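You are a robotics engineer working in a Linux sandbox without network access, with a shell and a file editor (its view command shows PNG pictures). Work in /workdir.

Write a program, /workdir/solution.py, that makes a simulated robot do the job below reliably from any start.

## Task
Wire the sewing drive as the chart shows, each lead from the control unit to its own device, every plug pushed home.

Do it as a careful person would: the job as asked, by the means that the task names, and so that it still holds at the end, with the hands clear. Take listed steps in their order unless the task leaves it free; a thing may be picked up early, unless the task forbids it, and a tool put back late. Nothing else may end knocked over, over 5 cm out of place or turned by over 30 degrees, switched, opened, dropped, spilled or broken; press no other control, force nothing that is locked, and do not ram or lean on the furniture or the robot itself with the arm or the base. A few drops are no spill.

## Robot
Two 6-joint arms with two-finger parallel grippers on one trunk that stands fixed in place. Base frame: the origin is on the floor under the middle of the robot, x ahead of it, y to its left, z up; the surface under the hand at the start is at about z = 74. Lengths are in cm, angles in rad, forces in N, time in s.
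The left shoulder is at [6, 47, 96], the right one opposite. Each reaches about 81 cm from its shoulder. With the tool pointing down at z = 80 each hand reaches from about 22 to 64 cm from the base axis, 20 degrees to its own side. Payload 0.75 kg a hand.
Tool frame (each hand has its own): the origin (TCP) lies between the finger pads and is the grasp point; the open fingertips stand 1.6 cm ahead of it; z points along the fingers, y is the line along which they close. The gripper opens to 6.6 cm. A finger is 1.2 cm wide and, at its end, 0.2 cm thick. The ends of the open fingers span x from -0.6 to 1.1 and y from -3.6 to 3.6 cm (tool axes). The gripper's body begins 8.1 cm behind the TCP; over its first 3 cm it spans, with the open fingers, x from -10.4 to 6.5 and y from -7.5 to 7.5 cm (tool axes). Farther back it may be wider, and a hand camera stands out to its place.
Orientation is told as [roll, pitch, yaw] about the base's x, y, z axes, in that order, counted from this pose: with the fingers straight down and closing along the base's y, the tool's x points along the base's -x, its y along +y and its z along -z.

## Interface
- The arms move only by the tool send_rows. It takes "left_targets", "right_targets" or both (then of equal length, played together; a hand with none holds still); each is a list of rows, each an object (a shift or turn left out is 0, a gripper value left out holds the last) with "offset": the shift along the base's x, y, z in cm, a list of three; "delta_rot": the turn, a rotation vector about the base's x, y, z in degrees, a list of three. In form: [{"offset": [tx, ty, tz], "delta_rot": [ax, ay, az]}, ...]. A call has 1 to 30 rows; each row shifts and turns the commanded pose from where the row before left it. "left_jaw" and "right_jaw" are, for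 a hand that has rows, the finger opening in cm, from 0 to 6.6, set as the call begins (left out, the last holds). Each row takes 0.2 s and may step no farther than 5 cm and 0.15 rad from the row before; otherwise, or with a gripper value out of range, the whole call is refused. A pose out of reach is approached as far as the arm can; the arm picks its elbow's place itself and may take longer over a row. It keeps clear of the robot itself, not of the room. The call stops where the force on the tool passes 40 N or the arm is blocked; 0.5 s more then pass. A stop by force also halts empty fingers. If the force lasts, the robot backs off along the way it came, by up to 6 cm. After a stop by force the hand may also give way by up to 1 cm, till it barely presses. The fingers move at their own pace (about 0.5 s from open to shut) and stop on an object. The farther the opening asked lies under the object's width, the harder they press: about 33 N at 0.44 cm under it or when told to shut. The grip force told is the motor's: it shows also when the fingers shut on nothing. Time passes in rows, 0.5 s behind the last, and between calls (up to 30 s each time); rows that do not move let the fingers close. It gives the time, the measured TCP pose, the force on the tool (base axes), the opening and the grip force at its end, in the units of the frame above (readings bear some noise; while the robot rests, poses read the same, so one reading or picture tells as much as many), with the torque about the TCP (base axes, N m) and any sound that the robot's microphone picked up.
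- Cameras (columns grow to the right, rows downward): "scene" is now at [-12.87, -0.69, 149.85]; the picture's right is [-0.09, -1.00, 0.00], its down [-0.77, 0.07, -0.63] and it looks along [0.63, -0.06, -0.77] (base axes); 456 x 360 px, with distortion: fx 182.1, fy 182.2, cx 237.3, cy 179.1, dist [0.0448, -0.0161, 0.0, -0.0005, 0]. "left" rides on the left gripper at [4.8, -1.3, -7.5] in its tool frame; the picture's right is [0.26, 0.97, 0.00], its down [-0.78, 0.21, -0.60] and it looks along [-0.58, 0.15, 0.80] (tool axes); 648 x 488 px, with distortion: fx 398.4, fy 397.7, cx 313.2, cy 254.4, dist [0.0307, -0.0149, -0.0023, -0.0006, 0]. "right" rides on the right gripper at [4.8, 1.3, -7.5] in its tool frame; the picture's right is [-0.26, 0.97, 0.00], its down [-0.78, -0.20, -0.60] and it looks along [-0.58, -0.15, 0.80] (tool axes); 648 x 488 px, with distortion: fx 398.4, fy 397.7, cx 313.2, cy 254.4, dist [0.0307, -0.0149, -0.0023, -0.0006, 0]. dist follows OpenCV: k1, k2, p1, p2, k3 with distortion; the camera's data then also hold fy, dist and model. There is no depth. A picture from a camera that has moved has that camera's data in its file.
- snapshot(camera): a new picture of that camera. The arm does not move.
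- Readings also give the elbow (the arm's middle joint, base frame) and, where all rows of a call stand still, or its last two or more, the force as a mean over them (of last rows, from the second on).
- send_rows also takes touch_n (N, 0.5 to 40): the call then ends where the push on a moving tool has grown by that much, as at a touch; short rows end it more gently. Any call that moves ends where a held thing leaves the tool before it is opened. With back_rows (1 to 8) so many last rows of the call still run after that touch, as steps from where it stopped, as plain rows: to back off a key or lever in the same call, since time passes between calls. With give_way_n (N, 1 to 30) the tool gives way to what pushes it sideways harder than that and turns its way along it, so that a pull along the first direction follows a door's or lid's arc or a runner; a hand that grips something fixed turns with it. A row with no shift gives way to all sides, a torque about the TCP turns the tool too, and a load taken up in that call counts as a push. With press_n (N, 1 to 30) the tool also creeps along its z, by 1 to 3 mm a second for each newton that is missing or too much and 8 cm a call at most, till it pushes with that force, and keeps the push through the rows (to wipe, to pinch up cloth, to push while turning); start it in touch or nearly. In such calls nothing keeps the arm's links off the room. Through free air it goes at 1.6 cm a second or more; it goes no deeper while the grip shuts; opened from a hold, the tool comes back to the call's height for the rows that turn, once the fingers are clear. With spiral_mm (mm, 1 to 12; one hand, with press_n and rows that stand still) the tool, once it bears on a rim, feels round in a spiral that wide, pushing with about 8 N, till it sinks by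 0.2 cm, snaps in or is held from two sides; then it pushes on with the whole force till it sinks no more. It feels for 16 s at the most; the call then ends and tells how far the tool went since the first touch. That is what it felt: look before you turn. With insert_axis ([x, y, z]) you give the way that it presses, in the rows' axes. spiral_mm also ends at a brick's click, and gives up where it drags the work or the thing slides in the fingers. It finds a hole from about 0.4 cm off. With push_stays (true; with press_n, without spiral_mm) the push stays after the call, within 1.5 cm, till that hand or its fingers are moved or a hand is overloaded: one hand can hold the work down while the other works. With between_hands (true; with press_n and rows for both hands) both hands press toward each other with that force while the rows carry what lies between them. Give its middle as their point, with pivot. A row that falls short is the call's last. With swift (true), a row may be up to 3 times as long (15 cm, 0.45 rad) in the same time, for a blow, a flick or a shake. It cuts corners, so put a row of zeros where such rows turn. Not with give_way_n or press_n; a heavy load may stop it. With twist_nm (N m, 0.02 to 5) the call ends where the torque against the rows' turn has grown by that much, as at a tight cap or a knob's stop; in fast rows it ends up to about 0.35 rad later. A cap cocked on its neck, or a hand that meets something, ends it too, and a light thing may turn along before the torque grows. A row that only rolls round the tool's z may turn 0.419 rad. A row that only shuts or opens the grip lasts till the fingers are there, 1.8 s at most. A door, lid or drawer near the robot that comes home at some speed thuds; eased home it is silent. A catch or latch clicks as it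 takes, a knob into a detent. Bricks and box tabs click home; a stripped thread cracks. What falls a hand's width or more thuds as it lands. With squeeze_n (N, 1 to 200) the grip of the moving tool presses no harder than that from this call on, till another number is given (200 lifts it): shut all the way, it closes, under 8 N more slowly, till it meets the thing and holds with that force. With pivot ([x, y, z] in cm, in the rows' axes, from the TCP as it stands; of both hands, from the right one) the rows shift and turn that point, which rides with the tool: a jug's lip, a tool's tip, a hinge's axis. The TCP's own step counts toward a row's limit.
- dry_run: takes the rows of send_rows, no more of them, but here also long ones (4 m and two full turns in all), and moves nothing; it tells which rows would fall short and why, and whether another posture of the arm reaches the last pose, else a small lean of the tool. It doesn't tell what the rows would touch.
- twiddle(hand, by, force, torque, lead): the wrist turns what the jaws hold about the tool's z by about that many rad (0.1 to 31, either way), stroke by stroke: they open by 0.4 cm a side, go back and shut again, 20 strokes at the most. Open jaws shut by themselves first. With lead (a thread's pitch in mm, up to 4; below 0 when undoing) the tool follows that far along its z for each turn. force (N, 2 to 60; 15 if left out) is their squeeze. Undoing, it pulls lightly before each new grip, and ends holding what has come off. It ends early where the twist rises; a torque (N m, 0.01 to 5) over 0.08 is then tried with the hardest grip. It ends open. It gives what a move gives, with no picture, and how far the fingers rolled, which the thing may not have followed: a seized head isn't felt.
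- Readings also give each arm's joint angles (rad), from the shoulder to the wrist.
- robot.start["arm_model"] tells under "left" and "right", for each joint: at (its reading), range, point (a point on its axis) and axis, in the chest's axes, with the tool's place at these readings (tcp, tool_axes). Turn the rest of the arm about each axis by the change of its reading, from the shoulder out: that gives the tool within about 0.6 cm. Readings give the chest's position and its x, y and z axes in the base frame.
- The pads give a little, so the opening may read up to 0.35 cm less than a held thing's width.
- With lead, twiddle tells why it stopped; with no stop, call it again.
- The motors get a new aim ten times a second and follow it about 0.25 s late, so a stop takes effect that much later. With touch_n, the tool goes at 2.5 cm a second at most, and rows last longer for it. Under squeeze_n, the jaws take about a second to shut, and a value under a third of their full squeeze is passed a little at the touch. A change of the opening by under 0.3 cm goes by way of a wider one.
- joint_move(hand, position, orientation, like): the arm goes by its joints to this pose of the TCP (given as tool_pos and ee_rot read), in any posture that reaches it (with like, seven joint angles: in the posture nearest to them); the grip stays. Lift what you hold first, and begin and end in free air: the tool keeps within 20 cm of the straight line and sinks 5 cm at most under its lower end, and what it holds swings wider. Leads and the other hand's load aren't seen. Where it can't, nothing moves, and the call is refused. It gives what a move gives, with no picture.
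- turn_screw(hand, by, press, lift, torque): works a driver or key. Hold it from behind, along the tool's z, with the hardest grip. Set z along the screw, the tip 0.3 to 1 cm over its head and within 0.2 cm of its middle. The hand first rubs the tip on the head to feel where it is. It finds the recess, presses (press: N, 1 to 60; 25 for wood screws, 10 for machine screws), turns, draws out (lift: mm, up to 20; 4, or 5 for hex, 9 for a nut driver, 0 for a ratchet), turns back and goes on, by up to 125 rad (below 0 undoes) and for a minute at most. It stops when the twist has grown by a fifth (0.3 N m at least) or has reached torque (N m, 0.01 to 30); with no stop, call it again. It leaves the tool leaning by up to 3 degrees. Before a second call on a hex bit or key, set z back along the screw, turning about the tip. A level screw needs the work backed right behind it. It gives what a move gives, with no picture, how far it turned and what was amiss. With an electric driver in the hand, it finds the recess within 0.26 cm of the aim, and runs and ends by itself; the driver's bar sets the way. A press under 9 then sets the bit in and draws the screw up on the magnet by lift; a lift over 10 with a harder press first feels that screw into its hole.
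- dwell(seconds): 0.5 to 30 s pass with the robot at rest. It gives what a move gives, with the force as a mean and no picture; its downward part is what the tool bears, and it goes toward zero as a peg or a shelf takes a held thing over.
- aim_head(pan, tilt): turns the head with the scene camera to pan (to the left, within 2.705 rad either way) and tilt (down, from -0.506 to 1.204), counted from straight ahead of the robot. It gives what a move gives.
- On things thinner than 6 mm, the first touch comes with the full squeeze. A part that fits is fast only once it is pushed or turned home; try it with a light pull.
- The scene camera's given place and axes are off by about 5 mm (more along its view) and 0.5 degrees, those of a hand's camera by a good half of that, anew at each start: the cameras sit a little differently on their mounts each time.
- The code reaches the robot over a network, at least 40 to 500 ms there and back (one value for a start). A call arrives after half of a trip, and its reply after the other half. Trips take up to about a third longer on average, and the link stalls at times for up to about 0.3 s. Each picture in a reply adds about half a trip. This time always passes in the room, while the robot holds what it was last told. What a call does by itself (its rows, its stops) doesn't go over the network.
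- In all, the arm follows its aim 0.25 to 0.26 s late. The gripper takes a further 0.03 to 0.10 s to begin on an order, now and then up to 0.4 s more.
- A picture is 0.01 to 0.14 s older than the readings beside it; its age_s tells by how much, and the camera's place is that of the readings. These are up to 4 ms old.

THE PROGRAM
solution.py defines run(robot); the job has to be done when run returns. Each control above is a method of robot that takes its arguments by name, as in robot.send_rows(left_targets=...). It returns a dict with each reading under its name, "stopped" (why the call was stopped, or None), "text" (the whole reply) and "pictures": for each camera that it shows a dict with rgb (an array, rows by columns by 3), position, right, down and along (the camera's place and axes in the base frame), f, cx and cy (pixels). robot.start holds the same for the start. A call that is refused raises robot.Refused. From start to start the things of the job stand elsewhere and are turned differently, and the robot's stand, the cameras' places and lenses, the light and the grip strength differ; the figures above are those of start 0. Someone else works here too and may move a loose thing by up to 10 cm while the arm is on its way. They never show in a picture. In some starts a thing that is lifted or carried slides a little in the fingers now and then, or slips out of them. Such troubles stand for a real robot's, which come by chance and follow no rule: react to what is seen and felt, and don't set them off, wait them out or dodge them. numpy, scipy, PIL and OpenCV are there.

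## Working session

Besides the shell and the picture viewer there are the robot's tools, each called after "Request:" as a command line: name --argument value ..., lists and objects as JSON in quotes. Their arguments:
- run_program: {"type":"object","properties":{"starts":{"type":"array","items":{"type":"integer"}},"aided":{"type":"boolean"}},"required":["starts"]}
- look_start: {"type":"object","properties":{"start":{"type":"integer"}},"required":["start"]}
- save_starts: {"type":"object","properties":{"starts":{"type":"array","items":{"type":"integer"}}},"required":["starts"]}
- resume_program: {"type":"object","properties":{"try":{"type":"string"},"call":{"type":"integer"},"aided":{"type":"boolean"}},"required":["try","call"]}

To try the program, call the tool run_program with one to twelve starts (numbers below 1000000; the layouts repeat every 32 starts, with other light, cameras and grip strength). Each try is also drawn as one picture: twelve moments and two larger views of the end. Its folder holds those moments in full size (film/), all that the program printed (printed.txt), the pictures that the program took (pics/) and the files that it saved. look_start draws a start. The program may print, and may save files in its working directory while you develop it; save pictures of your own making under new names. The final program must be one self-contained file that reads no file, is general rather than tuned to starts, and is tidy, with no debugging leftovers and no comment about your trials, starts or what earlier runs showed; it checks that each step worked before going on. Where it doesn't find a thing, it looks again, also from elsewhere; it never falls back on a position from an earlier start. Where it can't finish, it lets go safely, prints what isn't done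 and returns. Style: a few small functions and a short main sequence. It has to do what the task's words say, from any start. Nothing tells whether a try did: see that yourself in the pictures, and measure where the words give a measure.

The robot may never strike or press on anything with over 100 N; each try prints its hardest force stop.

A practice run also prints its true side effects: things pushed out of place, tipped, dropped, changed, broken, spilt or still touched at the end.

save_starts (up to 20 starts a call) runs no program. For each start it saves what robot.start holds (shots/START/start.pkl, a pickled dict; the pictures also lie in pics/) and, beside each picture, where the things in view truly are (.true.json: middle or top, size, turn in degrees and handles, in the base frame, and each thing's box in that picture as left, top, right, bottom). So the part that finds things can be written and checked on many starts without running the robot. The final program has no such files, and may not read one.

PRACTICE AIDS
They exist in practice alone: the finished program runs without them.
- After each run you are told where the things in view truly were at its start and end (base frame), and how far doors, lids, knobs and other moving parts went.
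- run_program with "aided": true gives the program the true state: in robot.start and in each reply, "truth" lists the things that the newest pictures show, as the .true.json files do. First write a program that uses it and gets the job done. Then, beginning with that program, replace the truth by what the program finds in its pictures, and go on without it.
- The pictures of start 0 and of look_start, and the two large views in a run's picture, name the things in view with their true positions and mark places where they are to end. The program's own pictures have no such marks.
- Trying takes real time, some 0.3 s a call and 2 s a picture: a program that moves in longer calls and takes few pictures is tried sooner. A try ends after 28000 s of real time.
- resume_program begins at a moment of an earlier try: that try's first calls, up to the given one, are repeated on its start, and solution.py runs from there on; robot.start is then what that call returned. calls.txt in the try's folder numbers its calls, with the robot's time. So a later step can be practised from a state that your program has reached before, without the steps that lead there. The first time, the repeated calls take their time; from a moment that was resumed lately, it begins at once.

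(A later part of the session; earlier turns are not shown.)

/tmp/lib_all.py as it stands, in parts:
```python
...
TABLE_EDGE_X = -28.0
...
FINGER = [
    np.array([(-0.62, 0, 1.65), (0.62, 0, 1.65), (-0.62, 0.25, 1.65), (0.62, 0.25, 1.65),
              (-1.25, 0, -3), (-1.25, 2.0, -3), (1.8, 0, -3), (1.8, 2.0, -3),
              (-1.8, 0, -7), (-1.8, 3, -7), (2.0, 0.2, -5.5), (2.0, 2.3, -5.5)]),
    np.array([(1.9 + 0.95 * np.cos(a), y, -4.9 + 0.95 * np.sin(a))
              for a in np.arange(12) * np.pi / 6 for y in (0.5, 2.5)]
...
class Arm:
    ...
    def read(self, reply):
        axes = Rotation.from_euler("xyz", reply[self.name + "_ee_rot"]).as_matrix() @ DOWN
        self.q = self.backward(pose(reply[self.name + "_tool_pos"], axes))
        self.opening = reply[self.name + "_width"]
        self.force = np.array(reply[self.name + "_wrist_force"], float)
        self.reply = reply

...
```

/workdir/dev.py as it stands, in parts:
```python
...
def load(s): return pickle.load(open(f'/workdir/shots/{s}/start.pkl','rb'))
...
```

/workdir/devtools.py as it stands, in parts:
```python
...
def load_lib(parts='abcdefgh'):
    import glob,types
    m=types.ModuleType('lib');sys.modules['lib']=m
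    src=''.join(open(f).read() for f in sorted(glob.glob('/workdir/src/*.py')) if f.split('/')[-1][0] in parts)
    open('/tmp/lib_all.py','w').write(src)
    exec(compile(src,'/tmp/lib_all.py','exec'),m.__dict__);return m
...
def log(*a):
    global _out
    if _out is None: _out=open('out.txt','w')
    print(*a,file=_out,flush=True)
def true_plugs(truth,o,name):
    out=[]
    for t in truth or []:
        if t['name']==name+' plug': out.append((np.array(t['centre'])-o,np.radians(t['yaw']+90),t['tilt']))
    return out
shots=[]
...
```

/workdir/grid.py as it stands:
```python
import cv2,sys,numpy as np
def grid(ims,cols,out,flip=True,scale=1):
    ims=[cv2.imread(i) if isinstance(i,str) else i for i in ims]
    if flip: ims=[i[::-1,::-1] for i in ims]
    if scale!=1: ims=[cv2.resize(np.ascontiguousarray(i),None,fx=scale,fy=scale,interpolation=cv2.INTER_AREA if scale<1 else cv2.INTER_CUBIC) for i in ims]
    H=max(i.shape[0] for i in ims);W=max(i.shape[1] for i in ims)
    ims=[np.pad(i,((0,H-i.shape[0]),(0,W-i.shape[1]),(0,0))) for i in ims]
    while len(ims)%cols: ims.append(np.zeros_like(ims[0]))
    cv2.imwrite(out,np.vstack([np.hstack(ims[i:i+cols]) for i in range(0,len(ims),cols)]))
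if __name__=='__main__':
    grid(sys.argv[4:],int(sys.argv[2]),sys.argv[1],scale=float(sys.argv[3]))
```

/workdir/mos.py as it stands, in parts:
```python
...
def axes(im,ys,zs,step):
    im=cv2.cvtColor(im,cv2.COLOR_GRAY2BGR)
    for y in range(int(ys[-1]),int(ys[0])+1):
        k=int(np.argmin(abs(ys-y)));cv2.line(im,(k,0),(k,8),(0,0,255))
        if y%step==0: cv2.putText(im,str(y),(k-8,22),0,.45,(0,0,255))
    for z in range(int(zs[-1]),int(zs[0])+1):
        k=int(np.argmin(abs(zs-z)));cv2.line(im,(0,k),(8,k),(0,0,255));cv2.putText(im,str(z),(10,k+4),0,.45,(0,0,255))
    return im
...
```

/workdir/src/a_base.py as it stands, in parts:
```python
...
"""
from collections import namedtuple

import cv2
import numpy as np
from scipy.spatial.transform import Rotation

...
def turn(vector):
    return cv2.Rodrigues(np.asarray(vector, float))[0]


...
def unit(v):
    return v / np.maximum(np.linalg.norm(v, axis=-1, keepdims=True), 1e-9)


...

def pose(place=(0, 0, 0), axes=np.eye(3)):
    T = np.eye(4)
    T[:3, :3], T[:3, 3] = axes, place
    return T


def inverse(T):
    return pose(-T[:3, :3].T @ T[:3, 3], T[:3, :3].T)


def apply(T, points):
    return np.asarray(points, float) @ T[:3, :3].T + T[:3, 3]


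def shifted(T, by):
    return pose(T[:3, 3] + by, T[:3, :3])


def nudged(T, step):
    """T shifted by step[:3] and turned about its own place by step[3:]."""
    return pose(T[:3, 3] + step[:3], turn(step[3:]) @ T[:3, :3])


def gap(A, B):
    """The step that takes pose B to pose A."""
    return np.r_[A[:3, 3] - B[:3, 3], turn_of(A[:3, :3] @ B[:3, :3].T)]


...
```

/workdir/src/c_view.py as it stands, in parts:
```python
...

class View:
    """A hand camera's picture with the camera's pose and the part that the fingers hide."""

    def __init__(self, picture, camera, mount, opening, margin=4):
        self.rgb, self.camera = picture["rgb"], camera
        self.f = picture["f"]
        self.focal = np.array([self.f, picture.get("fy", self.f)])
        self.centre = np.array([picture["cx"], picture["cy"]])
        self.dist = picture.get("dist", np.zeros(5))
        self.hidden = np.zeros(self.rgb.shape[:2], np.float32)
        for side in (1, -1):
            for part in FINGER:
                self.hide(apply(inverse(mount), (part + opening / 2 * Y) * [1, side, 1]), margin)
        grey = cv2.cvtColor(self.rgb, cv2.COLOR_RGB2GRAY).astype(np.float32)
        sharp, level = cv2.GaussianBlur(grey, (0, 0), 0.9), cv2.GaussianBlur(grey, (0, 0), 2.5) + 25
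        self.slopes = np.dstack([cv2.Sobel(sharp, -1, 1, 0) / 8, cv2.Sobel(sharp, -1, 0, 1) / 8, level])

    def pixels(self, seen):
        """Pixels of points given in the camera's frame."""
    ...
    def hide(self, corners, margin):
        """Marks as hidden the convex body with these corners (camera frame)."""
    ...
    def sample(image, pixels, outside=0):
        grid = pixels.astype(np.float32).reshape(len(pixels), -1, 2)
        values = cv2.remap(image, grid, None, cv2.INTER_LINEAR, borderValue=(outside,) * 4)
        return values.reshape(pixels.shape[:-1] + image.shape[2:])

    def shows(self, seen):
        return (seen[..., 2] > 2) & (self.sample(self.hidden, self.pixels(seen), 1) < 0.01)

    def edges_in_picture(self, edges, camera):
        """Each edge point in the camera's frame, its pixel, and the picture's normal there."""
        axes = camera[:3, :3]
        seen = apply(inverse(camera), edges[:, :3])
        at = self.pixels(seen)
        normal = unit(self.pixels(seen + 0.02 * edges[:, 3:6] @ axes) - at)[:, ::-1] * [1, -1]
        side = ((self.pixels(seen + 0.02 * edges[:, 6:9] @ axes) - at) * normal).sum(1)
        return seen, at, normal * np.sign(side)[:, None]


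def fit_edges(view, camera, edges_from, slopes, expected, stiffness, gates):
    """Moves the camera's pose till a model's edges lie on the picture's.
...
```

View /workdir/v/a.png

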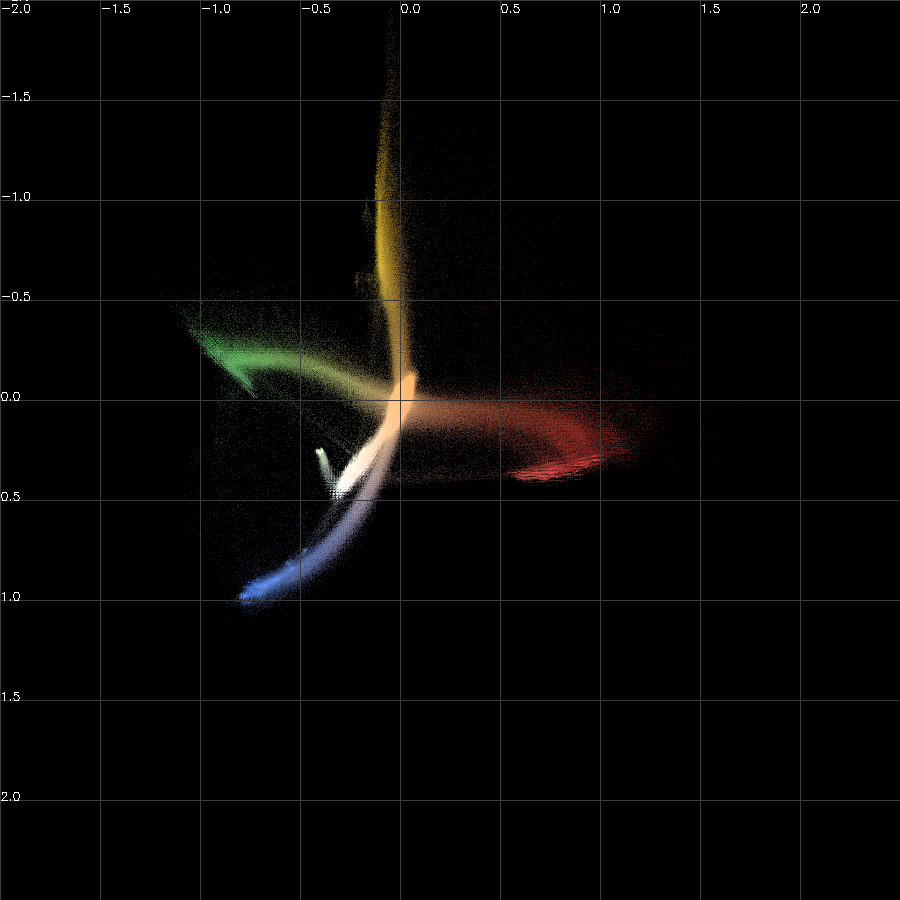

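```bash
cd /workdir; python3 - <<'E'
import re
s=open('src/c_view.py').read()
s=s.replace('''        self.slopes = np.dstack([cv2.Sobel(sharp, -1, 1, 0) / 8, cv2.Sobel(sharp, -1, 0, 1) / 8, level])
''','''        self.slopes = np.dstack([slopes_of(sharp), level])
''').replace('''class View:''','''def slopes_of(image):
    return np.stack([cv2.Sobel(image, -1, 1, 0), cv2.Sobel(image, -1, 0, 1)], -1) / 8


class View:''')
s=s.replace('''    def edges_in_picture(''','''    def at(self, image, points, outside=0):
        """An image's values where these places of the bench appear."""
        seen = apply(inverse(self.camera), points)
        return self.sample(image, np.where(seen[..., 2:] > 2, self.pixels(seen), -9), outside)

    def edges_in_picture(''')
open('src/c_view.py','w').write(s)
s=open('src/a_base.py').read()
s=s.replace('''def pose(place''','''def ramp(x, low, high):
    return np.clip((x - low) / (high - low), 0, 1)


def pose(place''',1)
open('src/a_base.py','w').write(s)
E
cat > src/ce_plugs.py <<'E'
# ---------------------------------------------------------------- plugs

COLOURS = ("yellow", "red", "green", "blue", "white")
# A plug's frame lies in the middle of its body, x toward its tip.
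BODY_END = 1.5
Shape = namedtuple("Shape", "half_width half_height tip round body")
Plug = namedtuple("Plug", "colour pose score")


def rod(*rings, sides=8):
    """Corners of a body along x; each ring is its place and its half width across the flats."""
    angles = (np.arange(sides) + 0.5) * 2 * np.pi / sides
    return np.array([(x, r * np.cos(a), r * np.sin(a)) for x, flats in rings
                     for r in [flats / np.cos(np.pi / sides)] for a in angles])


def rounded_block(half, radius):
    corners = np.array(list(product((-1, 1), repeat=3))) * (np.array(half) - radius)
    bulges = radius * unit(np.array([d for d in product((-1.0, 0.0, 1.0), repeat=3) if any(d)]))
    points = (corners[:, None] + bulges).reshape(-1, 3)
    return points[ConvexHull(points).vertices]


ROUND_BODY = rod((-BODY_END, 0.7), (0.05 - BODY_END, 0.75), (BODY_END - 0.05, 0.75), (BODY_END, 0.7))
FLAT_BODY = rounded_block((BODY_END, 1.0, 0.7), 0.17)
BOOT = rod((-BODY_END, 0.39), (-BODY_END - 0.97, 0.26), sides=16)
SHAPES = {"jack": Shape(0.75, 0.75, 3.0, True, ROUND_BODY), "barrel": Shape(0.75, 0.75, 0.95, True, ROUND_BODY),
          "flat": Shape(1.0, 0.7, 0.9, False, FLAT_BODY), "square": Shape(1.0, 0.7, 1.3, False, FLAT_BODY)}

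CELL = 0.15
TABLE_CORNER = np.array([TABLE_EDGE_X - 6, -75.0])
TABLE_GRID = np.dstack([*np.meshgrid(np.arange(TABLE_CORNER[0], 6, CELL), np.arange(TABLE_CORNER[1], 75, CELL),
                                     indexing="ij")])
TABLE_GRID = np.dstack([TABLE_GRID, np.full(TABLE_GRID.shape[:2], 0.6)])


def wood_colour(view):
    """The table's colour in this picture, or None where too little of it shows."""
    grid = TABLE_GRID[::6, ::6]
    colours = view.at(view.rgb, grid)[(view.at(view.hidden, grid, 1) < 0.01) & (grid[..., 0] < -1)].astype(float)
    red, green, blue = colours.T
    colours = colours[(red > 1.1 * green) & (red < 1.6 * green) & (blue > 0.4 * green) & (blue < 0.85 * green)]
    return np.median(colours, axis=0) if len(colours) > 100 else None


def colour_shares(rgb, wood):
    """How surely each pixel has each lead's colour, judged against the table's colour."""
    red, green, blue = np.moveaxis((cv2.GaussianBlur(rgb.astype(np.float32), (0, 0), 0.8) + 3) / np.float32(wood + 3), -1, 0)
    u, v = np.log(red / green), np.log(blue / green)
    lit = ramp(np.maximum(np.maximum(red, green), 0.7 * blue), 0.22, 0.32)
    return {"yellow": lit * ramp(-v, 0.22, 0.42) * ramp(np.abs(u + 0.04), 0.3, 0.2),
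            "red": lit * ramp(u, 0.16, 0.34),
            "green": lit * ramp(-u - 0.66 * v, 0.18, 0.34) * ramp(-u, 0.2, 0.35),
            "blue": lit * ramp(v, 0.52, 0.66),
            "white": ramp(v, 0.17, 0.28) * ramp(v, 0.62, 0.52) * ramp(np.abs(u + 0.66 * v), 0.2, 0.12)
            * ramp(blue, 0.9, 1.2)}


def shadow(corners, eye):
    """The outline that a convex body covers on the table's grid, seen from eye."""
    flat = eye[:2] + (corners[:, :2] - eye[:2]) * (eye[2] - TABLE_GRID[0, 0, 2]) / (eye[2] - corners[:, 2:])
    return cv2.convexHull(flat.astype(np.float32))[:, 0]


def plug_template(shape, lying, eye, half=26):
    """Weights round a plug that lies like this: positive on it, negative next to it."""
    def mask(corners):
        image = np.zeros((2 * half + 1, 2 * half + 1), np.uint8)
        outline_ = (shadow(apply(lying, corners), eye) - lying[:2, 3]) / CELL + half
        return cv2.fillConvexPoly(image, np.round(16 * outline_[:, ::-1]).astype(np.int32), 1, shift=4)
    body, boot = mask(shape.body * 0.95), mask(BOOT * [1, 0.8, 0.8])
    cable = mask(rod((-2.4, 0.3), (-3.4, 0.6)))
    ring = cv2.dilate(body | boot, cv2.getStructuringElement(cv2.MORPH_ELLIPSE, (7, 7)))
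    weights = np.where(body, 1, np.where(boot, 2, -1.0 * ring * (1 - cable))).astype(np.float32)
    return weights / np.abs(weights).sum()


def match_plug(signal, cell, shape, eye, reach=10, half=26):
    """The best way for a plug to lie near this cell of the table's grid, and its score."""
    patch = cv2.getRectSubPix(signal, (2 * (reach + half) + 1,) * 2, (float(cell[1]), float(cell[0])))
    postures = [(0, shape.half_height, 0)] + ([] if shape.round else [(np.pi / 2, shape.half_width, 0.06)])
    best = (-1, None)
    for (roll, height, doubt), yaw in product(postures, np.arange(36) * np.pi / 18):
        lying = pose(TABLE_GRID[cell] * [1, 1, 0] + height * Z, turn(yaw * Z) @ turn(roll * X))
        scores = cv2.matchTemplate(patch, plug_template(shape, lying, eye, half), cv2.TM_CCORR) - doubt
        if scores.max() > best[0]:
            off = CELL * (np.array(np.unravel_index(scores.argmax(), scores.shape)) - reach)
            best = (scores.max(), shifted(lying, (*off, 0)))
    return best


def detect_plugs(share, known, colour, shape, eye):
    """Plugs in one colour's share of the table's grid."""
    signal = ((2 * share - 1) * known).astype(np.float32)
    thickness = cv2.distanceTransform(cv2.morphologyEx((signal > 0).astype(np.uint8), cv2.MORPH_CLOSE, np.ones((2, 2))),
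                                      cv2.DIST_L2, 5) * CELL
    thickness[thickness > 2] = 0
    plugs = []
    for _ in range(6):
        cell = np.unravel_index(thickness.argmax(), thickness.shape)
        if thickness[cell] < 0.5:
            break
        score, lying = match_plug(signal, cell, shape, eye)
        cv2.circle(thickness, (int(cell[1]), int(cell[0])), 7, 0, -1)
        if score > 0.45 and all(np.linalg.norm(lying[:3, 3] - p.pose[:3, 3]) > 1.3 for p in plugs):
            plugs.append(Plug(colour, lying, score))
            covered = np.round((shadow(apply(lying, shape.body), eye) - TABLE_CORNER) / CELL).astype(np.int32)[:, ::-1]
            cv2.fillConvexPoly(thickness, covered, 0)
            cv2.fillConvexPoly(signal, covered, 0)
    return plugs


def silhouette(corners, eye):
    """Edge points round a convex body as seen from eye."""
    ahead = unit(corners.mean(0) - eye)
    across = unit(np.cross(ahead, np.eye(3)[np.abs(ahead).argmin()]))
    rays = corners - eye
    flat = np.c_[rays @ across, rays @ np.cross(ahead, across)] / (rays @ ahead)[:, None]
    rim = corners[cv2.convexHull(np.float32(1000 * flat), returnPoints=False)[:, 0]]
    rows = []
    for a, b in zip(rim, np.roll(rim, 1, axis=0)):
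        count = int(np.linalg.norm(b - a) / 0.1)
        for s in (np.arange(count) + 0.5) / max(count, 1):
            place = a + s * (b - a)
            rows.append(np.r_[place, unit(b - a), unit(corners.mean(0) - place), 0.01])
    return np.array(rows).reshape(-1, 10)


def behind(planes, points, eye):
    """Whether the ray from eye to each point meets the convex body with these faces."""
    start, speed = planes[:, :3] @ eye + planes[:, 3], (points - eye) @ planes[:, :3].T
    meets = -start / np.where(np.abs(speed) < 1e-9, 1e-9, speed)
    return np.where(speed < 0, meets, 0).max(1) < np.minimum(np.where(speed >= 0, meets, 9).min(1), 0.995)


def plug_edges(view, shape, camera):
    """A plug's outline in its own frame, less what the fingers hide."""
    eye = camera[:3, 3]
    body, boot = silhouette(shape.body, eye), silhouette(BOOT, eye)
    body = body[~behind(BOOT_FACES, eye + 2 * (body[:, :3] - eye), eye)]
    boot = boot[~behind(ConvexHull(1.05 * shape.body).equations, eye + 2 * (boot[:, :3] - eye), eye) & (np.abs(boot[:, 3]) > 0.5)]
    edges = np.r_[body, boot]
    in_tool = view.mount @ inverse(camera)
    for side, faces in product((1, -1), FINGER_FACES):
        points = apply(in_tool, np.r_[[eye], edges[:, :3]]) * [1, side, 1] - (view.opening / 2 + 0.08) * Y
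        edges = edges[~behind(faces, points[1:], points[0])]
    return edges


BOOT_FACES = ConvexHull(rod((-BODY_END, 0.45), (-4, 0.4))).equations
FINGER_FACES = [ConvexHull(part).equations for part in FINGER]


def fit_plug(view, colour, shape, expected, spread, tries=((0,) * 6,)):
    """The plug's pose on the bench from its outline, with the share of that outline that was seen.

    spread tells how far the pose may be off and tries where else to start, both in the plug's axes.
    """
    inward = slopes_of(cv2.GaussianBlur(view.shares[colour], (0, 0), 2))
    contrast = np.sqrt((slopes_of(cv2.GaussianBlur(view.rgb.astype(np.float32), (0, 0), 0.9)) ** 2).sum((2, 3)))
    steepness = np.hypot(inward[..., 0], inward[..., 1])
    slopes = np.dstack([inward * (contrast * ramp(steepness, 0.03, 0.08) / (steepness + 1e-6))[..., None], view.slopes[..., 2]])
    camera = inverse(expected) @ view.camera
    lever = np.eye(6)
    lever[:3, 3:] = np.cross(np.eye(3), camera[:3, 3]).T
    stiffness = np.linalg.inv(lever @ np.diag(np.square(spread)) @ lever.T)
    bare = copy(view)
    bare.hidden = np.zeros_like(view.hidden)
    pixel = view.f / np.linalg.norm(camera[:3, 3])
    gates = [max(1.2, pixel * g) for g in (0.3, 0.2, 0.14, 0.1, 0.06, 0.04, 0.03, 0.03)]
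    fits = [fit_edges(bare, inverse(nudged(np.eye(4), np.array(start, float))) @ camera, lambda c: plug_edges(view, shape, c),
                      slopes, camera, stiffness, gates) for start in tries]
    camera, _, match = max(fits, key=lambda fit: fit[2].sum() * fit[2].mean())
    return Plug(colour, view.camera @ inverse(camera), match.mean())


E
python3 - <<'E'
s=open('/workdir/src/a_base.py').read()
s=s.replace("from collections import namedtuple\n","from collections import namedtuple\nfrom copy import copy\nfrom itertools import product\n").replace("from scipy.spatial.transform","from scipy.optimize import linear_sum_assignment\nfrom scipy.spatial import ConvexHull\nfrom scipy.spatial.transform")
open('/workdir/src/a_base.py','w').write(s)
s=open('/workdir/src/c_view.py').read()
s=s.replace('self.rgb, self.camera = picture["rgb"], camera','self.rgb, self.camera, self.mount, self.opening = picture["rgb"], camera, mount, opening')
open('/workdir/src/c_view.py','w').write(s)
E
ls src
cat > t11.py <<'E'
from devtools import *
L=load_lib(); globals().update({k:v for k,v in L.__dict__.items() if not k.startswith('__')})
from grid import grid
S=pickle.load(open('runs/007_start2/shots.pkl','rb'))
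o=np.array([52.65,3,74.]);KIND=dict(yellow='jack',green='jack',red='flat',blue='square',white='barrel')
ims=[]
def draw(im,v,shape,P,col=(255,0,255)):
    cam=inverse(P)@v.camera;e=plug_edges(v,shape,cam)
    for p in v.pixels(apply(inverse(cam),np.r_[e[:,:3],[[1.5+shape.tip,0,0]]])): cv2.circle(im,tuple(np.round(p*16).astype(int).tolist()),10,col,-1,cv2.LINE_AA,4)
for i,s in enumerate(S):
    t=time.time()
    v=View(s['pic'],s['camera'],s['mount'],s['opening']);w=wood_colour(v);v.shares=colour_shares(v.rgb,w);print(i,w)
    known=(v.at(v.hidden,TABLE_GRID,1)<.01)&(TABLE_GRID[...,0]<-.4)
    im=v.rgb.copy()
    for c in COLOURS:
        sh=SHAPES[KIND[c]]
        for p in detect_plugs(v.at(v.shares[c],TABLE_GRID),known&((c!='white')|(TABLE_GRID[...,0]>-27.5)),c,sh,v.camera[:3,3]):
            f=fit_plug(v,c,sh,p.pose,(.4,.4,.15,.1,.05,.15))
            tr=[pose(q*[1,1,0]+sh.half_height*Z,turn(y*Z))@pose(((1-sh.tip)/2,0,0)) for q,y,_ in true_plugs(S[1]['truth'],o,c)]
            T=min(tr,key=lambda T:np.linalg.norm(T[:3,3]-p.pose[:3,3]))
            print('   ',c,'%.2f %.2f'%(p.score,f.score),gap(p.pose,T)*[1,1,1,57,57,57],gap(f.pose,T)*[1,1,1,57,57,57])
            draw(im,v,sh,f.pose)
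    print('   t',time.time()-t)
    ims.append(im[...,::-1])
grid([ims[i] for i in (1,8,13,14,16,17,19,21,22)],3,'v/a.png')
E
python3 t11.py
```

```text
a_base.py
b_rig.py
c_view.py
ce_plugs.py
d_arm.py
0 [178. 144.  96.]
    red 0.79 0.70 [ 0.07 -0.1   0.    0.    0.   -2.98] [ 0.23 -0.01 -0.33  2.95 -6.52  0.49]
    red 0.65 0.67 [-0.03  0.2   0.    0.    0.   -2.98] [ 0.03  0.19 -0.16  0.64 -4.17 -0.06]
    white 0.85 0.81 [ 0.06  0.13  0.    0.    0.   -2.98] [ 0.15  0.05 -0.31 -3.07  8.19 -0.66]
    white 0.82 0.34 [ 0.16  0.03  0.    0.    0.   -2.98] [ 0.23  0.01 -0.07 -0.87  0.67 -4.56]
   t 1.904146671295166
1 [180. 148. 103.]
    green 0.85 0.74 [ 0.11 -0.3   0.    0.    0.   -1.99] [ 0.17 -0.14 -0.25  1.7   5.83 -0.25]
    green 0.88 0.80 [ 0.11 -0.3   0.    0.    0.   -1.99] [ 0.02 -0.48 -0.03 -0.05 -2.51 -0.4 ]
    blue 0.85 0.80 [ 0.06 -0.04  0.    0.    0.   -1.99] [ 0.3  -0.02 -0.37 -2.41  7.55 -0.27]
    blue 0.85 0.78 [-0.04 -0.04  0.    0.    0.   -1.99] [ 0.18  0.02 -0.25  2.53 -6.13 -0.44]
    white 0.82 0.79 [ 0.06  0.13  0.    0.    0.   -2.98] [  0.38  -0.03  -0.8    2.69 -12.03  -0.64]
    white 0.86 0.46 [ 0.16  0.03  0.    0.    0.   -2.98] [ 0.22  0.05 -0.05 -1.07  0.08 -0.7 ]
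   t 2.5166749954223633
2 [184. 147.  97.]
    blue 0.85 0.77 [-0.09 -0.04  0.    0.    0.   -1.99] [ 0.19 -0.05 -0.19 -3.16  4.55 -2.17]
    blue 0.89 0.93 [-0.04 -0.04  0.    0.    0.   -1.99] [ 0.24  0.04 -0.28 -3.39  5.48 -1.15]
   t 1.4850163459777832
3 [213. 175. 121.]
    green 0.83 0.72 [ 0.26 -0.6   0.    0.    0.   -1.99] [ 0.29 -0.68 -0.04 -0.19  1.41  1.93]
    blue 0.88 0.87 [-0.04 -0.04  0.    0.    0.   -1.99] [ 0.18  0.06 -0.26  3.29 -3.41  0.42]
   t 1.2902257442474365
4 [170.  135.5  92. ]
    blue 0.80 0.79 [ 0.06  0.11  0.    0.    0.   -1.99] [ 0.18 -0.   -0.2   3.21 -1.79  0.7 ]
   t 0.8471665382385254
5 [175. 142.  95.]
    green 0.82 0.71 [ 0.11  0.    0.    0.    0.   -1.99] [ 0.15 -0.   -0.19 -2.99 -4.66 -0.25]
    blue 0.87 0.80 [ 0.11  0.26  0.    0.    0.   -1.99] [ 0.19  0.   -0.26  3.16 -1.08  0.49]
    blue 0.85 0.82 [ 0.06  0.11  0.    0.    0.   -1.99] [ 0.16  0.02 -0.17  3.24 -1.4   0.72]
   t 1.3594214916229248
6 [190. 157. 109.]
    green 0.90 0.77 [ 0.11  0.    0.    0.    0.   -1.99] [ 0.09 -0.02 -0.04 -1.04 -1.73  0.28]
    green 0.90 0.74 [ 0.11  0.    0.    0.    0.   -1.99] [ 0.07  0.02 -0.02 -0.8  -0.66  0.29]
   t 1.3397152423858643
7 [162.5 125.   81. ]
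    red 0.83 0.82 [-0.08 -0.1   0.    0.    0.   -2.98] [ 0.14 -0.04 -0.17 -2.57  5.57  0.66]
    red 0.85 0.77 [-0.03 -0.1   0.    0.    0.   -2.98] [ 0.06 -0.08 -0.11 -1.91  3.31  1.11]
   t 1.4479472637176514
8 [156. 120.  79.]
    red 0.90 0.89 [ 0.07 -0.1   0.    0.    0.   -2.98] [ 0.2  -0.04 -0.26 -0.22 -6.71 -0.82]
    red 0.90 0.85 [ 0.12 -0.1   0.    0.    0.   -2.98] [ 0.15 -0.06 -0.18 -0.93 -4.95 -0.27]
    white 0.79 0.43 [ 0.06 -0.02  0.    0.    0.   -2.98] [-0.01  0.01 -0.    0.05  0.32  0.56]
    white 0.81 0.71 [ 0.16 -0.12  0.    0.    0.   -2.98] [ 0.04 -0.18  0.   -0.25  1.13  0.36]
   t 1.8239593505859375
9 [153. 116.  73.]
    red 0.89 0.83 [ 0.07 -0.1   0.    0.    0.   -2.98] [ 0.17 -0.03 -0.21 -1.98  4.72  0.3 ]
    red 0.91 0.78 [ 0.12 -0.1   0.    0.    0.   -2.98] [ 0.18 -0.01 -0.26  2.73 -4.85  0.64]
   t 1.2052907943725586
10 [144. 109.  67.]
    yellow 0.82 0.63 [-0.09  0.2   0.    0.    0.    4.97] [-0.06  0.31 -0.04 -0.14 -0.82  7.6 ]
    yellow 0.83 0.74 [0.11 0.2  0.   0.   0.   4.97] [ 0.3  -0.27 -0.39  0.82  7.5  -0.89]
    red 0.55 0.45 [ 0.22 -0.25  0.    0.    0.   -2.98] [ 0.1  -0.04 -0.12  0.34 -3.6   0.01]
    white 0.60 0.27 [ 17.26 -71.67   0.     0.     0.    76.6 ] [ 17.26 -71.63  -0.02   0.27   0.21  77.57]
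    white 0.58 0.00 [ 15.21 -78.32   0.     0.     0.   116.4 ] [ 15.21 -78.32   0.    -0.     0.   116.4 ]
    white 0.54 0.04 [ 16.41 -73.22   0.     0.     0.   166.14] [ 16.41 -73.32   0.04   0.22  -0.36 166.22]
    white 0.58 0.07 [ 19.51 -83.52   0.     0.     0.   136.29] [ 19.62 -83.56   0.04   1.23   0.3  137.2 ]
   t 2.828129768371582
11 [136. 102.  64.]
    yellow 0.85 0.88 [0.11 0.05 0.   0.   0.   4.97] [ 0.21  0.01 -0.27 -0.83  6.24 -0.74]
   t 0.810143232345581
12 [151. 117.  77.]
    yellow 0.85 0.78 [0.06 0.05 0.   0.   0.   4.97] [ 0.26  0.12 -0.38  1.24  9.83  0.05]
    yellow 0.86 0.78 [0.11 0.05 0.   0.   0.   4.97] [  0.33   0.15  -0.57  -0.86 -11.77  -0.2 ]
    red 0.91 0.79 [ 0.07 -0.4   0.    0.    0.   -2.98] [ 0.16 -0.19 -0.17 -1.44  2.59  0.96]
   t 1.7634973526000977
13 [141. 108.  69.]
    yellow 0.85 0.44 [0.11 0.05 0.   0.   0.   4.97] [ 0.23  0.06 -0.02  0.19 -0.92  3.93]
    yellow 0.83 0.49 [0.06 0.05 0.   0.   0.   4.97] [-0.13 -0.01 -0.05 -0.71 -2.86  2.62]
    white 0.48 0.29 [  1.21 -72.12   0.     0.     0.    76.6 ] [  1.17 -72.04  -0.01  -0.26  -0.02  76.4 ]
   t 1.5772528648376465
14 [191. 159. 116.]
    blue 0.89 0.90 [-0.09 -0.04  0.    0.    0.   -1.99] [ 0.05 -0.05 -0.24 -0.26 -1.98  0.27]
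    blue 0.88 0.91 [-0.04 -0.04  0.    0.    0.   -1.99] [ 0.03  0.02 -0.31  1.35 -0.65  0.4 ]
   t 1.2185580730438232
15 [152. 119.  79.]
    blue 0.85 0.88 [-0.09 -0.19  0.    0.    0.   -1.99] [ 0.14 -0.06 -0.2  -1.47  2.91 -0.73]
    blue 0.84 0.90 [-0.19 -0.04  0.    0.    0.   -1.99] [ 0.13  0.02 -0.22 -1.79  3.59 -0.13]
   t 1.6270811557769775
16 [147. 115.  76.]
    red 0.58 0.63 [ 0.07  0.5   0.    0.    0.   -2.98] [ 0.04  0.8   0.04  3.28  0.64 -2.26]
    blue 0.89 0.89 [ 0.11  0.11  0.    0.    0.   -1.99] [ 0.18  0.01 -0.31  0.64 -0.23  0.2 ]
    blue 0.66 0.85 [ 0.06 -0.04  0.    0.    0.   -1.99] [ 0.19 -0.04 -0.25  0.96 -2.3   0.41]
   t 1.5713930130004883
17 [170.5 137.5  96. ]
    white 0.83 0.86 [-0.09  0.13  0.    0.    0.   -2.98] [-0.04  0.07 -0.22  2.62 -7.36  0.16]
    white 0.85 0.58 [ 0.01  0.03  0.    0.    0.   -2.98] [ 0.   -0.03 -0.13  1.45 -3.19 -0.41]
   t 1.0250999927520752
18 [169.  135.   88.5]
    blue 0.80 0.52 [-0.54 -0.34  0.    0.    0.   -1.99] [-0.46 -0.26  0.   -0.31  1.76  1.22]
    blue 0.64 0.61 [-0.34 -0.19  0.    0.    0.   -1.99] [-0.2  -0.11 -0.12 -1.34  3.08 -0.93]
    white 0.81 0.79 [-0.09 -0.02  0.    0.    0.   -2.98] [ 0.1   0.06 -0.28  1.3  -6.07 -0.74]
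    white 0.65 0.44 [ 0.01  0.03  0.    0.    0.   -2.98] [-0.06 -0.08 -0.12  0.95 -5.08  0.42]
   t 2.561366319656372
19 [166. 132.  87.]
    white 0.83 0.65 [ 0.16  0.18  0.    0.    0.   -2.98] [ 0.13  0.06 -0.27  1.73 -5.45 -0.08]
   t 1.1277117729187012
20 [171. 139.  97.]
    green 0.86 0.89 [-0.04  0.    0.    0.    0.   -1.99] [ 0.01  0.06 -0.24 -4.14 -7.76 -0.29]
    green 0.85 0.82 [-0.04  0.15  0.    0.    0.   -1.99] [ 0.05  0.04 -0.32 -2.46 -7.42  0.19]
   t 0.8928627967834473
21 [158. 126.  83.]
    green 0.85 0.79 [ 0.11  0.15  0.    0.    0.   -1.99] [ 0.13  0.04 -0.3  -1.84 -3.93 -0.02]
    green 0.58 0.67 [ 0.11  0.15  0.    0.    0.   -1.99] [ 0.14  0.1  -0.14 -0.26 -3.64  0.06]
   t 1.0064752101898193
22 [119.  89.  56.]
    red 0.79 0.60 [-0.23 -0.1   0.    0.    0.   -2.98] [ 0.11 -0.04 -0.19  0.05  0.81  0.42]
    red 0.83 0.55 [-0.03 -0.1   0.    0.    0.   -2.98] [ 0.14 -0.03 -0.18 -0.86  2.58 -0.03]
   t 1.3153443336486816
23 [152. 117.  76.]
    red 0.86 0.80 [ 0.12 -0.25  0.    0.    0.   -2.98] [ 0.11 -0.09 -0.31 -1.89 -3.05 -0.43]
    red 0.62 0.80 [ 0.07 -0.25  0.    0.    0.   -2.98] [ 0.12 -0.07 -0.36 -0.22 -1.6  -0.35]
    white 0.46 0.43 [  0.46  -1.02   0.     0.     0.   176.09] [  0.37  -0.85  -0.09 -12.58  -2.8  177.35]
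   t 1.3833296298980713
24 [152. 117.  75.]
    yellow 0.84 0.84 [ 0.06  0.05  0.    0.    0.   -4.97] [ 0.19 -0.   -0.22  0.78  9.91 -0.11]
    yellow 0.87 0.87 [0.26 0.05 0.   0.   0.   4.97] [ 0.25  0.01 -0.4   0.45 -8.3   0.06]
   t 1.0542092323303223
25 [120.  89.  55.]
    yellow 0.66 0.90 [-0.09 -0.1   0.    0.    0.    4.97] [ 0.07  0.03 -0.16 -0.43 -3.12  0.03]
    yellow 0.51 0.80 [-0.04 -0.1   0.    0.    0.   -4.97] [ 0.12  0.06 -0.17 -0.    0.1  -0.7 ]
   t 0.8408200740814209
26 [146. 113.  73.]
    yellow 0.80 0.58 [ 0.11 -0.1   0.    0.    0.    4.97] [ 0.14 -0.21  0.06 -1.72  3.    0.23]
   t 0.7802679538726807
```

View /workdir/v/a.png

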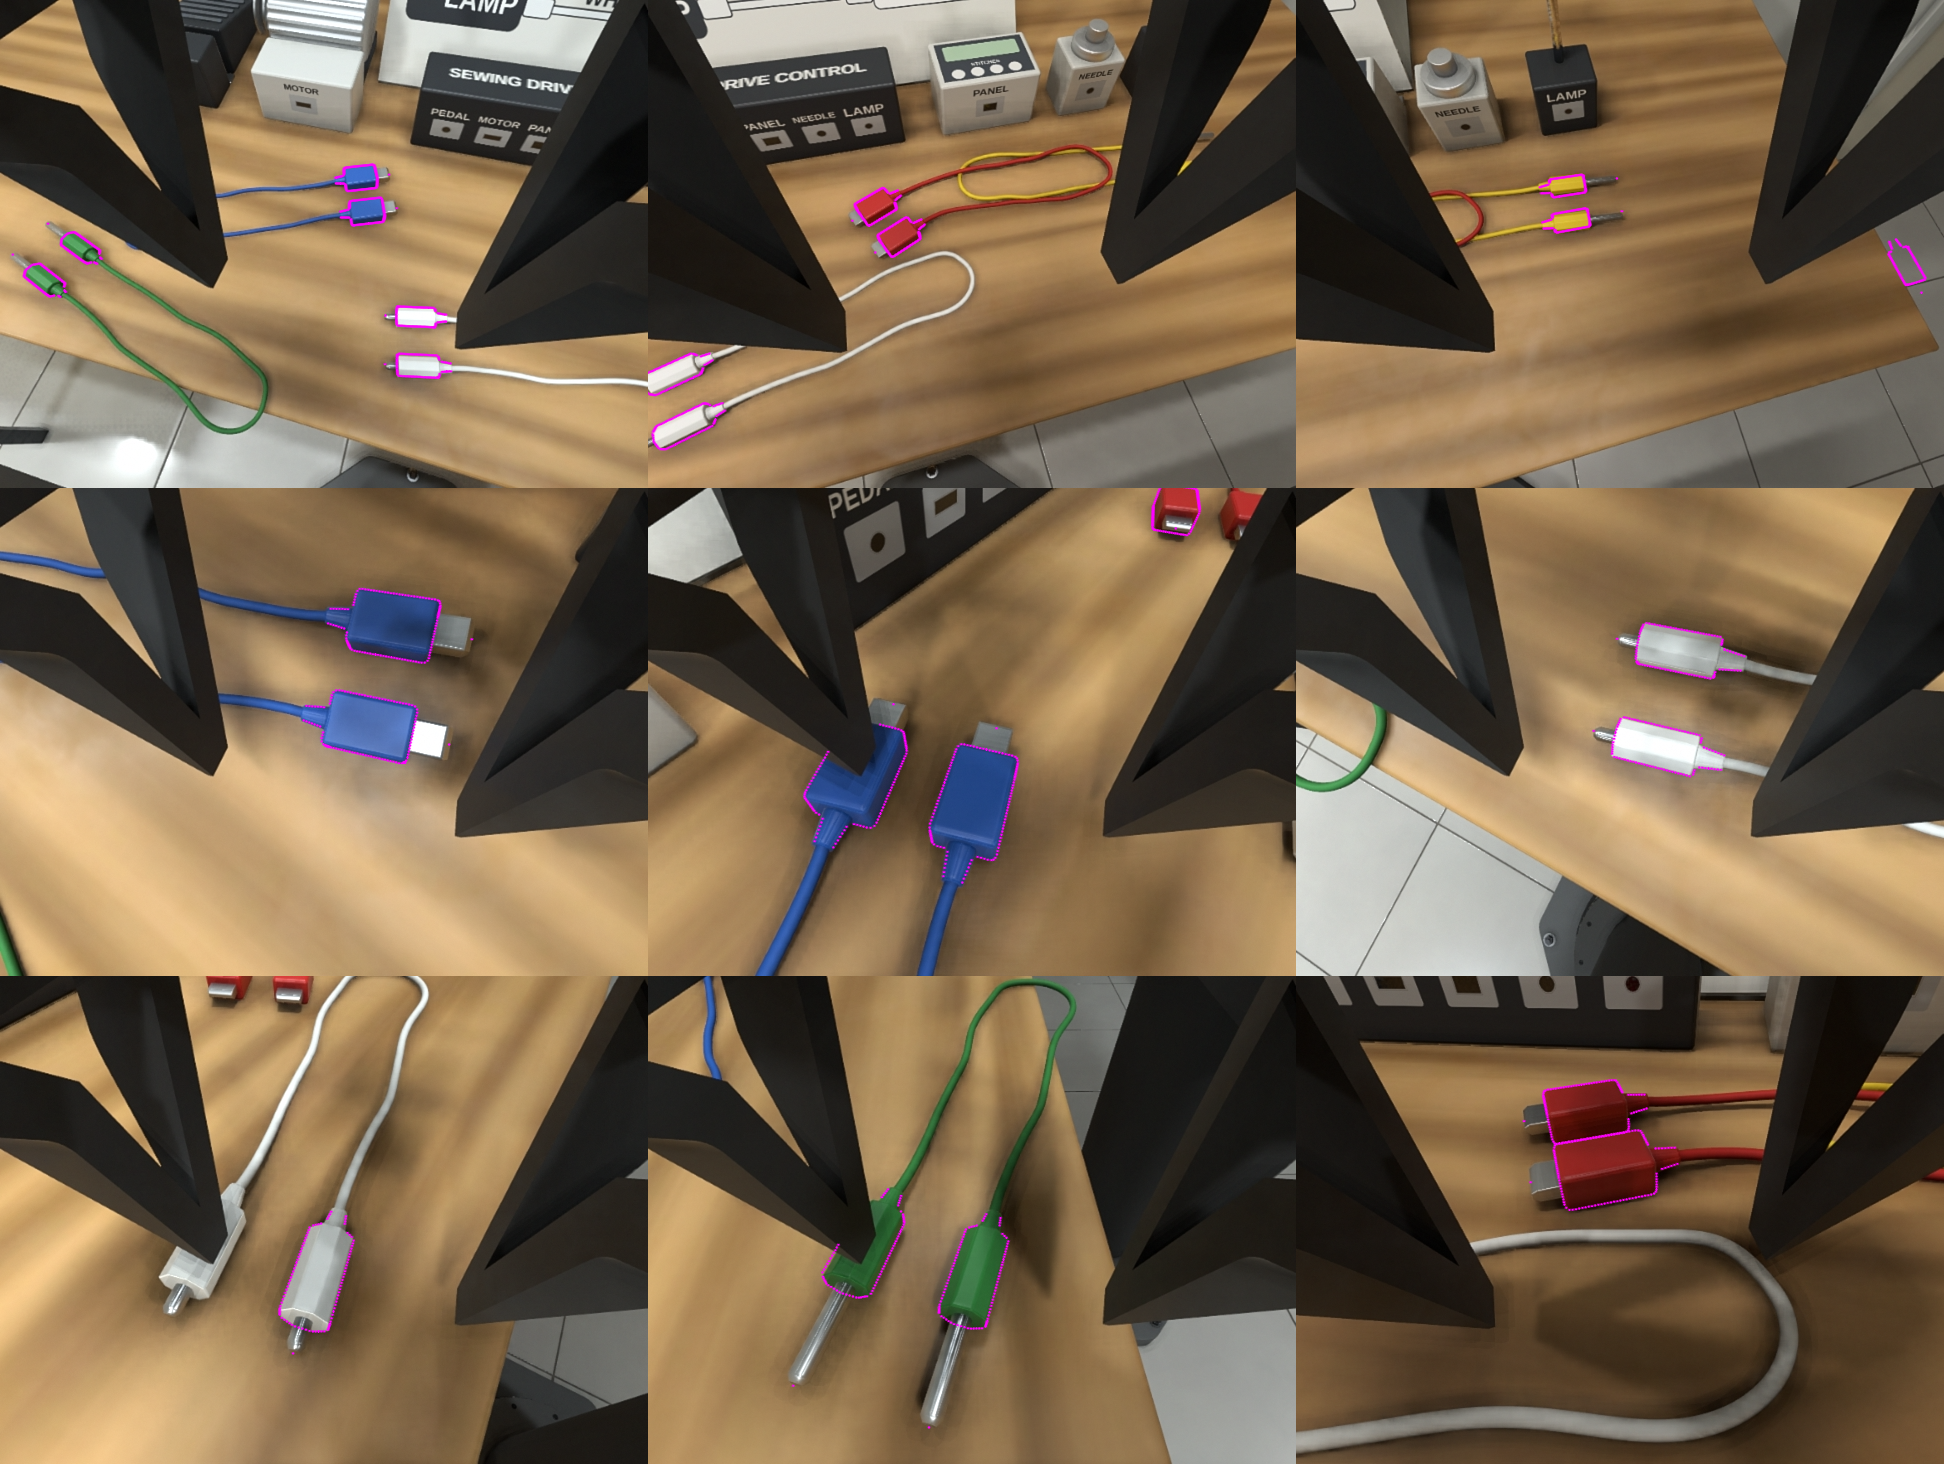

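```bash
cd /workdir; cat > t12.py <<'E'
from devtools import *
L=load_lib(); globals().update({k:v for k,v in L.__dict__.items() if not k.startswith('__')})
from scipy.optimize import least_squares
np.set_printoptions(precision=3)
S=pickle.load(open('runs/007_start2/shots.pkl','rb'))
o=np.array([52.65,3,74.]);KIND=dict(yellow='jack',green='jack',red='flat',blue='square',white='barrel')
obs={}
for i,s in enumerate(S):
    v=View(s['pic'],s['camera'],s['mount'],s['opening']);w=wood_colour(v);v.shares=colour_shares(v.rgb,w)
    for c in COLOURS:
        sh=SHAPES[KIND[c]]
        for k,(q,y,_) in enumerate(true_plugs(S[1]['truth'],o,c)):
            T=pose(q*[1,1,0]+sh.half_height*Z,turn(y*Z))@pose(((1-sh.tip)/2,0,0))
            d=np.linalg.norm(T[:3,3]-v.camera[:3,3])
            if d>24 or not v.shows(apply(inverse(v.camera)@T,sh.body)).mean()>.8: continue
            f=fit_plug(v,c,sh,T,(.4,.4,.15,.1,.05,.15))
            if f.score<.55: continue
            cam=inverse(f.pose)@v.camera;e=plug_edges(v,sh,cam);seen,at,n=v.edges_in_picture(e,cam)
            con=np.sqrt((slopes_of(cv2.GaussianBlur(v.rgb.astype(np.float32),(0,0),.9))**2).sum((2,3)))
            off=np.arange(-2,2.1,.1);pr=v.sample(cv2.resize(con,None,fx=4,fy=4,interpolation=cv2.INTER_CUBIC),(at[:,None]+off[:,None]*n[:,None])*4+1.5);j=pr.argmax(1);ok=(j>0)&(j<len(off)-1)&(pr.max(1)>5)
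            obs.setdefault(c,[]).append((i,k,v,T,(at+off[j][:,None]*n)[ok],e[ok,0]<-1.52))
def sd(pts,corners):
    h=cv2.convexHull(corners.astype(np.float32),returnPoints=False)[:,0];h=corners[h];t=unit(np.roll(h,-1,0)-h);n=t[:,::-1]*[1,-1]
    return ((pts[:,None]-h)*n).sum(-1).max(1)
for c,O in obs.items():
    rnd=SHAPES[KIND[c]].round
    def res(x):
        l,w,h,r,b0,b1,bias,z=x[:8];out=[]
        if rnd: body=rod((-l,1-r/w),(r-l,1),(l-r,1),(l,1-r/w))*[1,w,h]
        else: body=rounded_block((l,w,h),r)
        boot=rod((-l,b0),(-l-.97,b1),sides=16)
        for m,(i,k,v,T,pts,isb) in enumerate(O):
            P=nudged(T,np.r_[x[8+3*k:10+3*k],z,0,0,x[10+3*k]]+np.r_[x[14+3*m:17+3*m],0,0,0]);M=inverse(v.camera)@P
            out.append(np.where(isb,sd(pts,v.pixels(apply(M,boot))),sd(pts,v.pixels(apply(M,body))))-bias)
        return np.r_[np.concatenate(out),x[14:]/.04*.9,x[8:14]*.1]
    x0=np.r_[[1.5,.75,.75,.05] if rnd else [1.5,1,.7,.17],.39,.26,0,0,np.zeros(6+3*len(O))]
    r=least_squares(res,x0,loss='soft_l1',f_scale=.4,diff_step=None,x_scale=.01,max_nfev=40)
    print(c,len(O),'l w h r b0 b1 bias z',r.x[:8],'rms',np.median(np.abs(r.fun)),r.x[8:14])
E
python3 t12.py
```

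```text
blue 9 l w h r b0 b1 bias z [ 1.499  0.996  0.709  0.194  0.429  0.289 -0.211 -0.234] rms 0.13522511347524613 [ 0.159  0.031  0.004  0.186 -0.046  0.003]
green 4 l w h r b0 b1 bias z [ 1.506  0.744  0.705  0.029  0.44   0.302 -0.267 -0.286] rms 0.16509347787311907 [ 0.069  0.045 -0.001  0.089  0.032 -0.005]
red 4 l w h r b0 b1 bias z [ 1.553  1.028  0.73   0.2    0.462  0.31  -0.348 -0.503] rms 0.14580918670472404 [ 0.07  -0.044  0.001  0.502  0.094  0.003]
yellow 4 l w h r b0 b1 bias z [ 1.528  0.753  0.776  0.045  0.451  0.311 -0.618 -0.314] rms 0.13504256468383657 [ 0.219  0.001  0.     0.213 -0.01  -0.003]
white 4 l w h r b0 b1 bias z [ 1.445  0.693  0.699  0.004  0.405  0.262  0.579 -0.133] rms 0.1652356132893052 [ 0.04   0.073 -0.001 -0.106  0.018  0.003]
```

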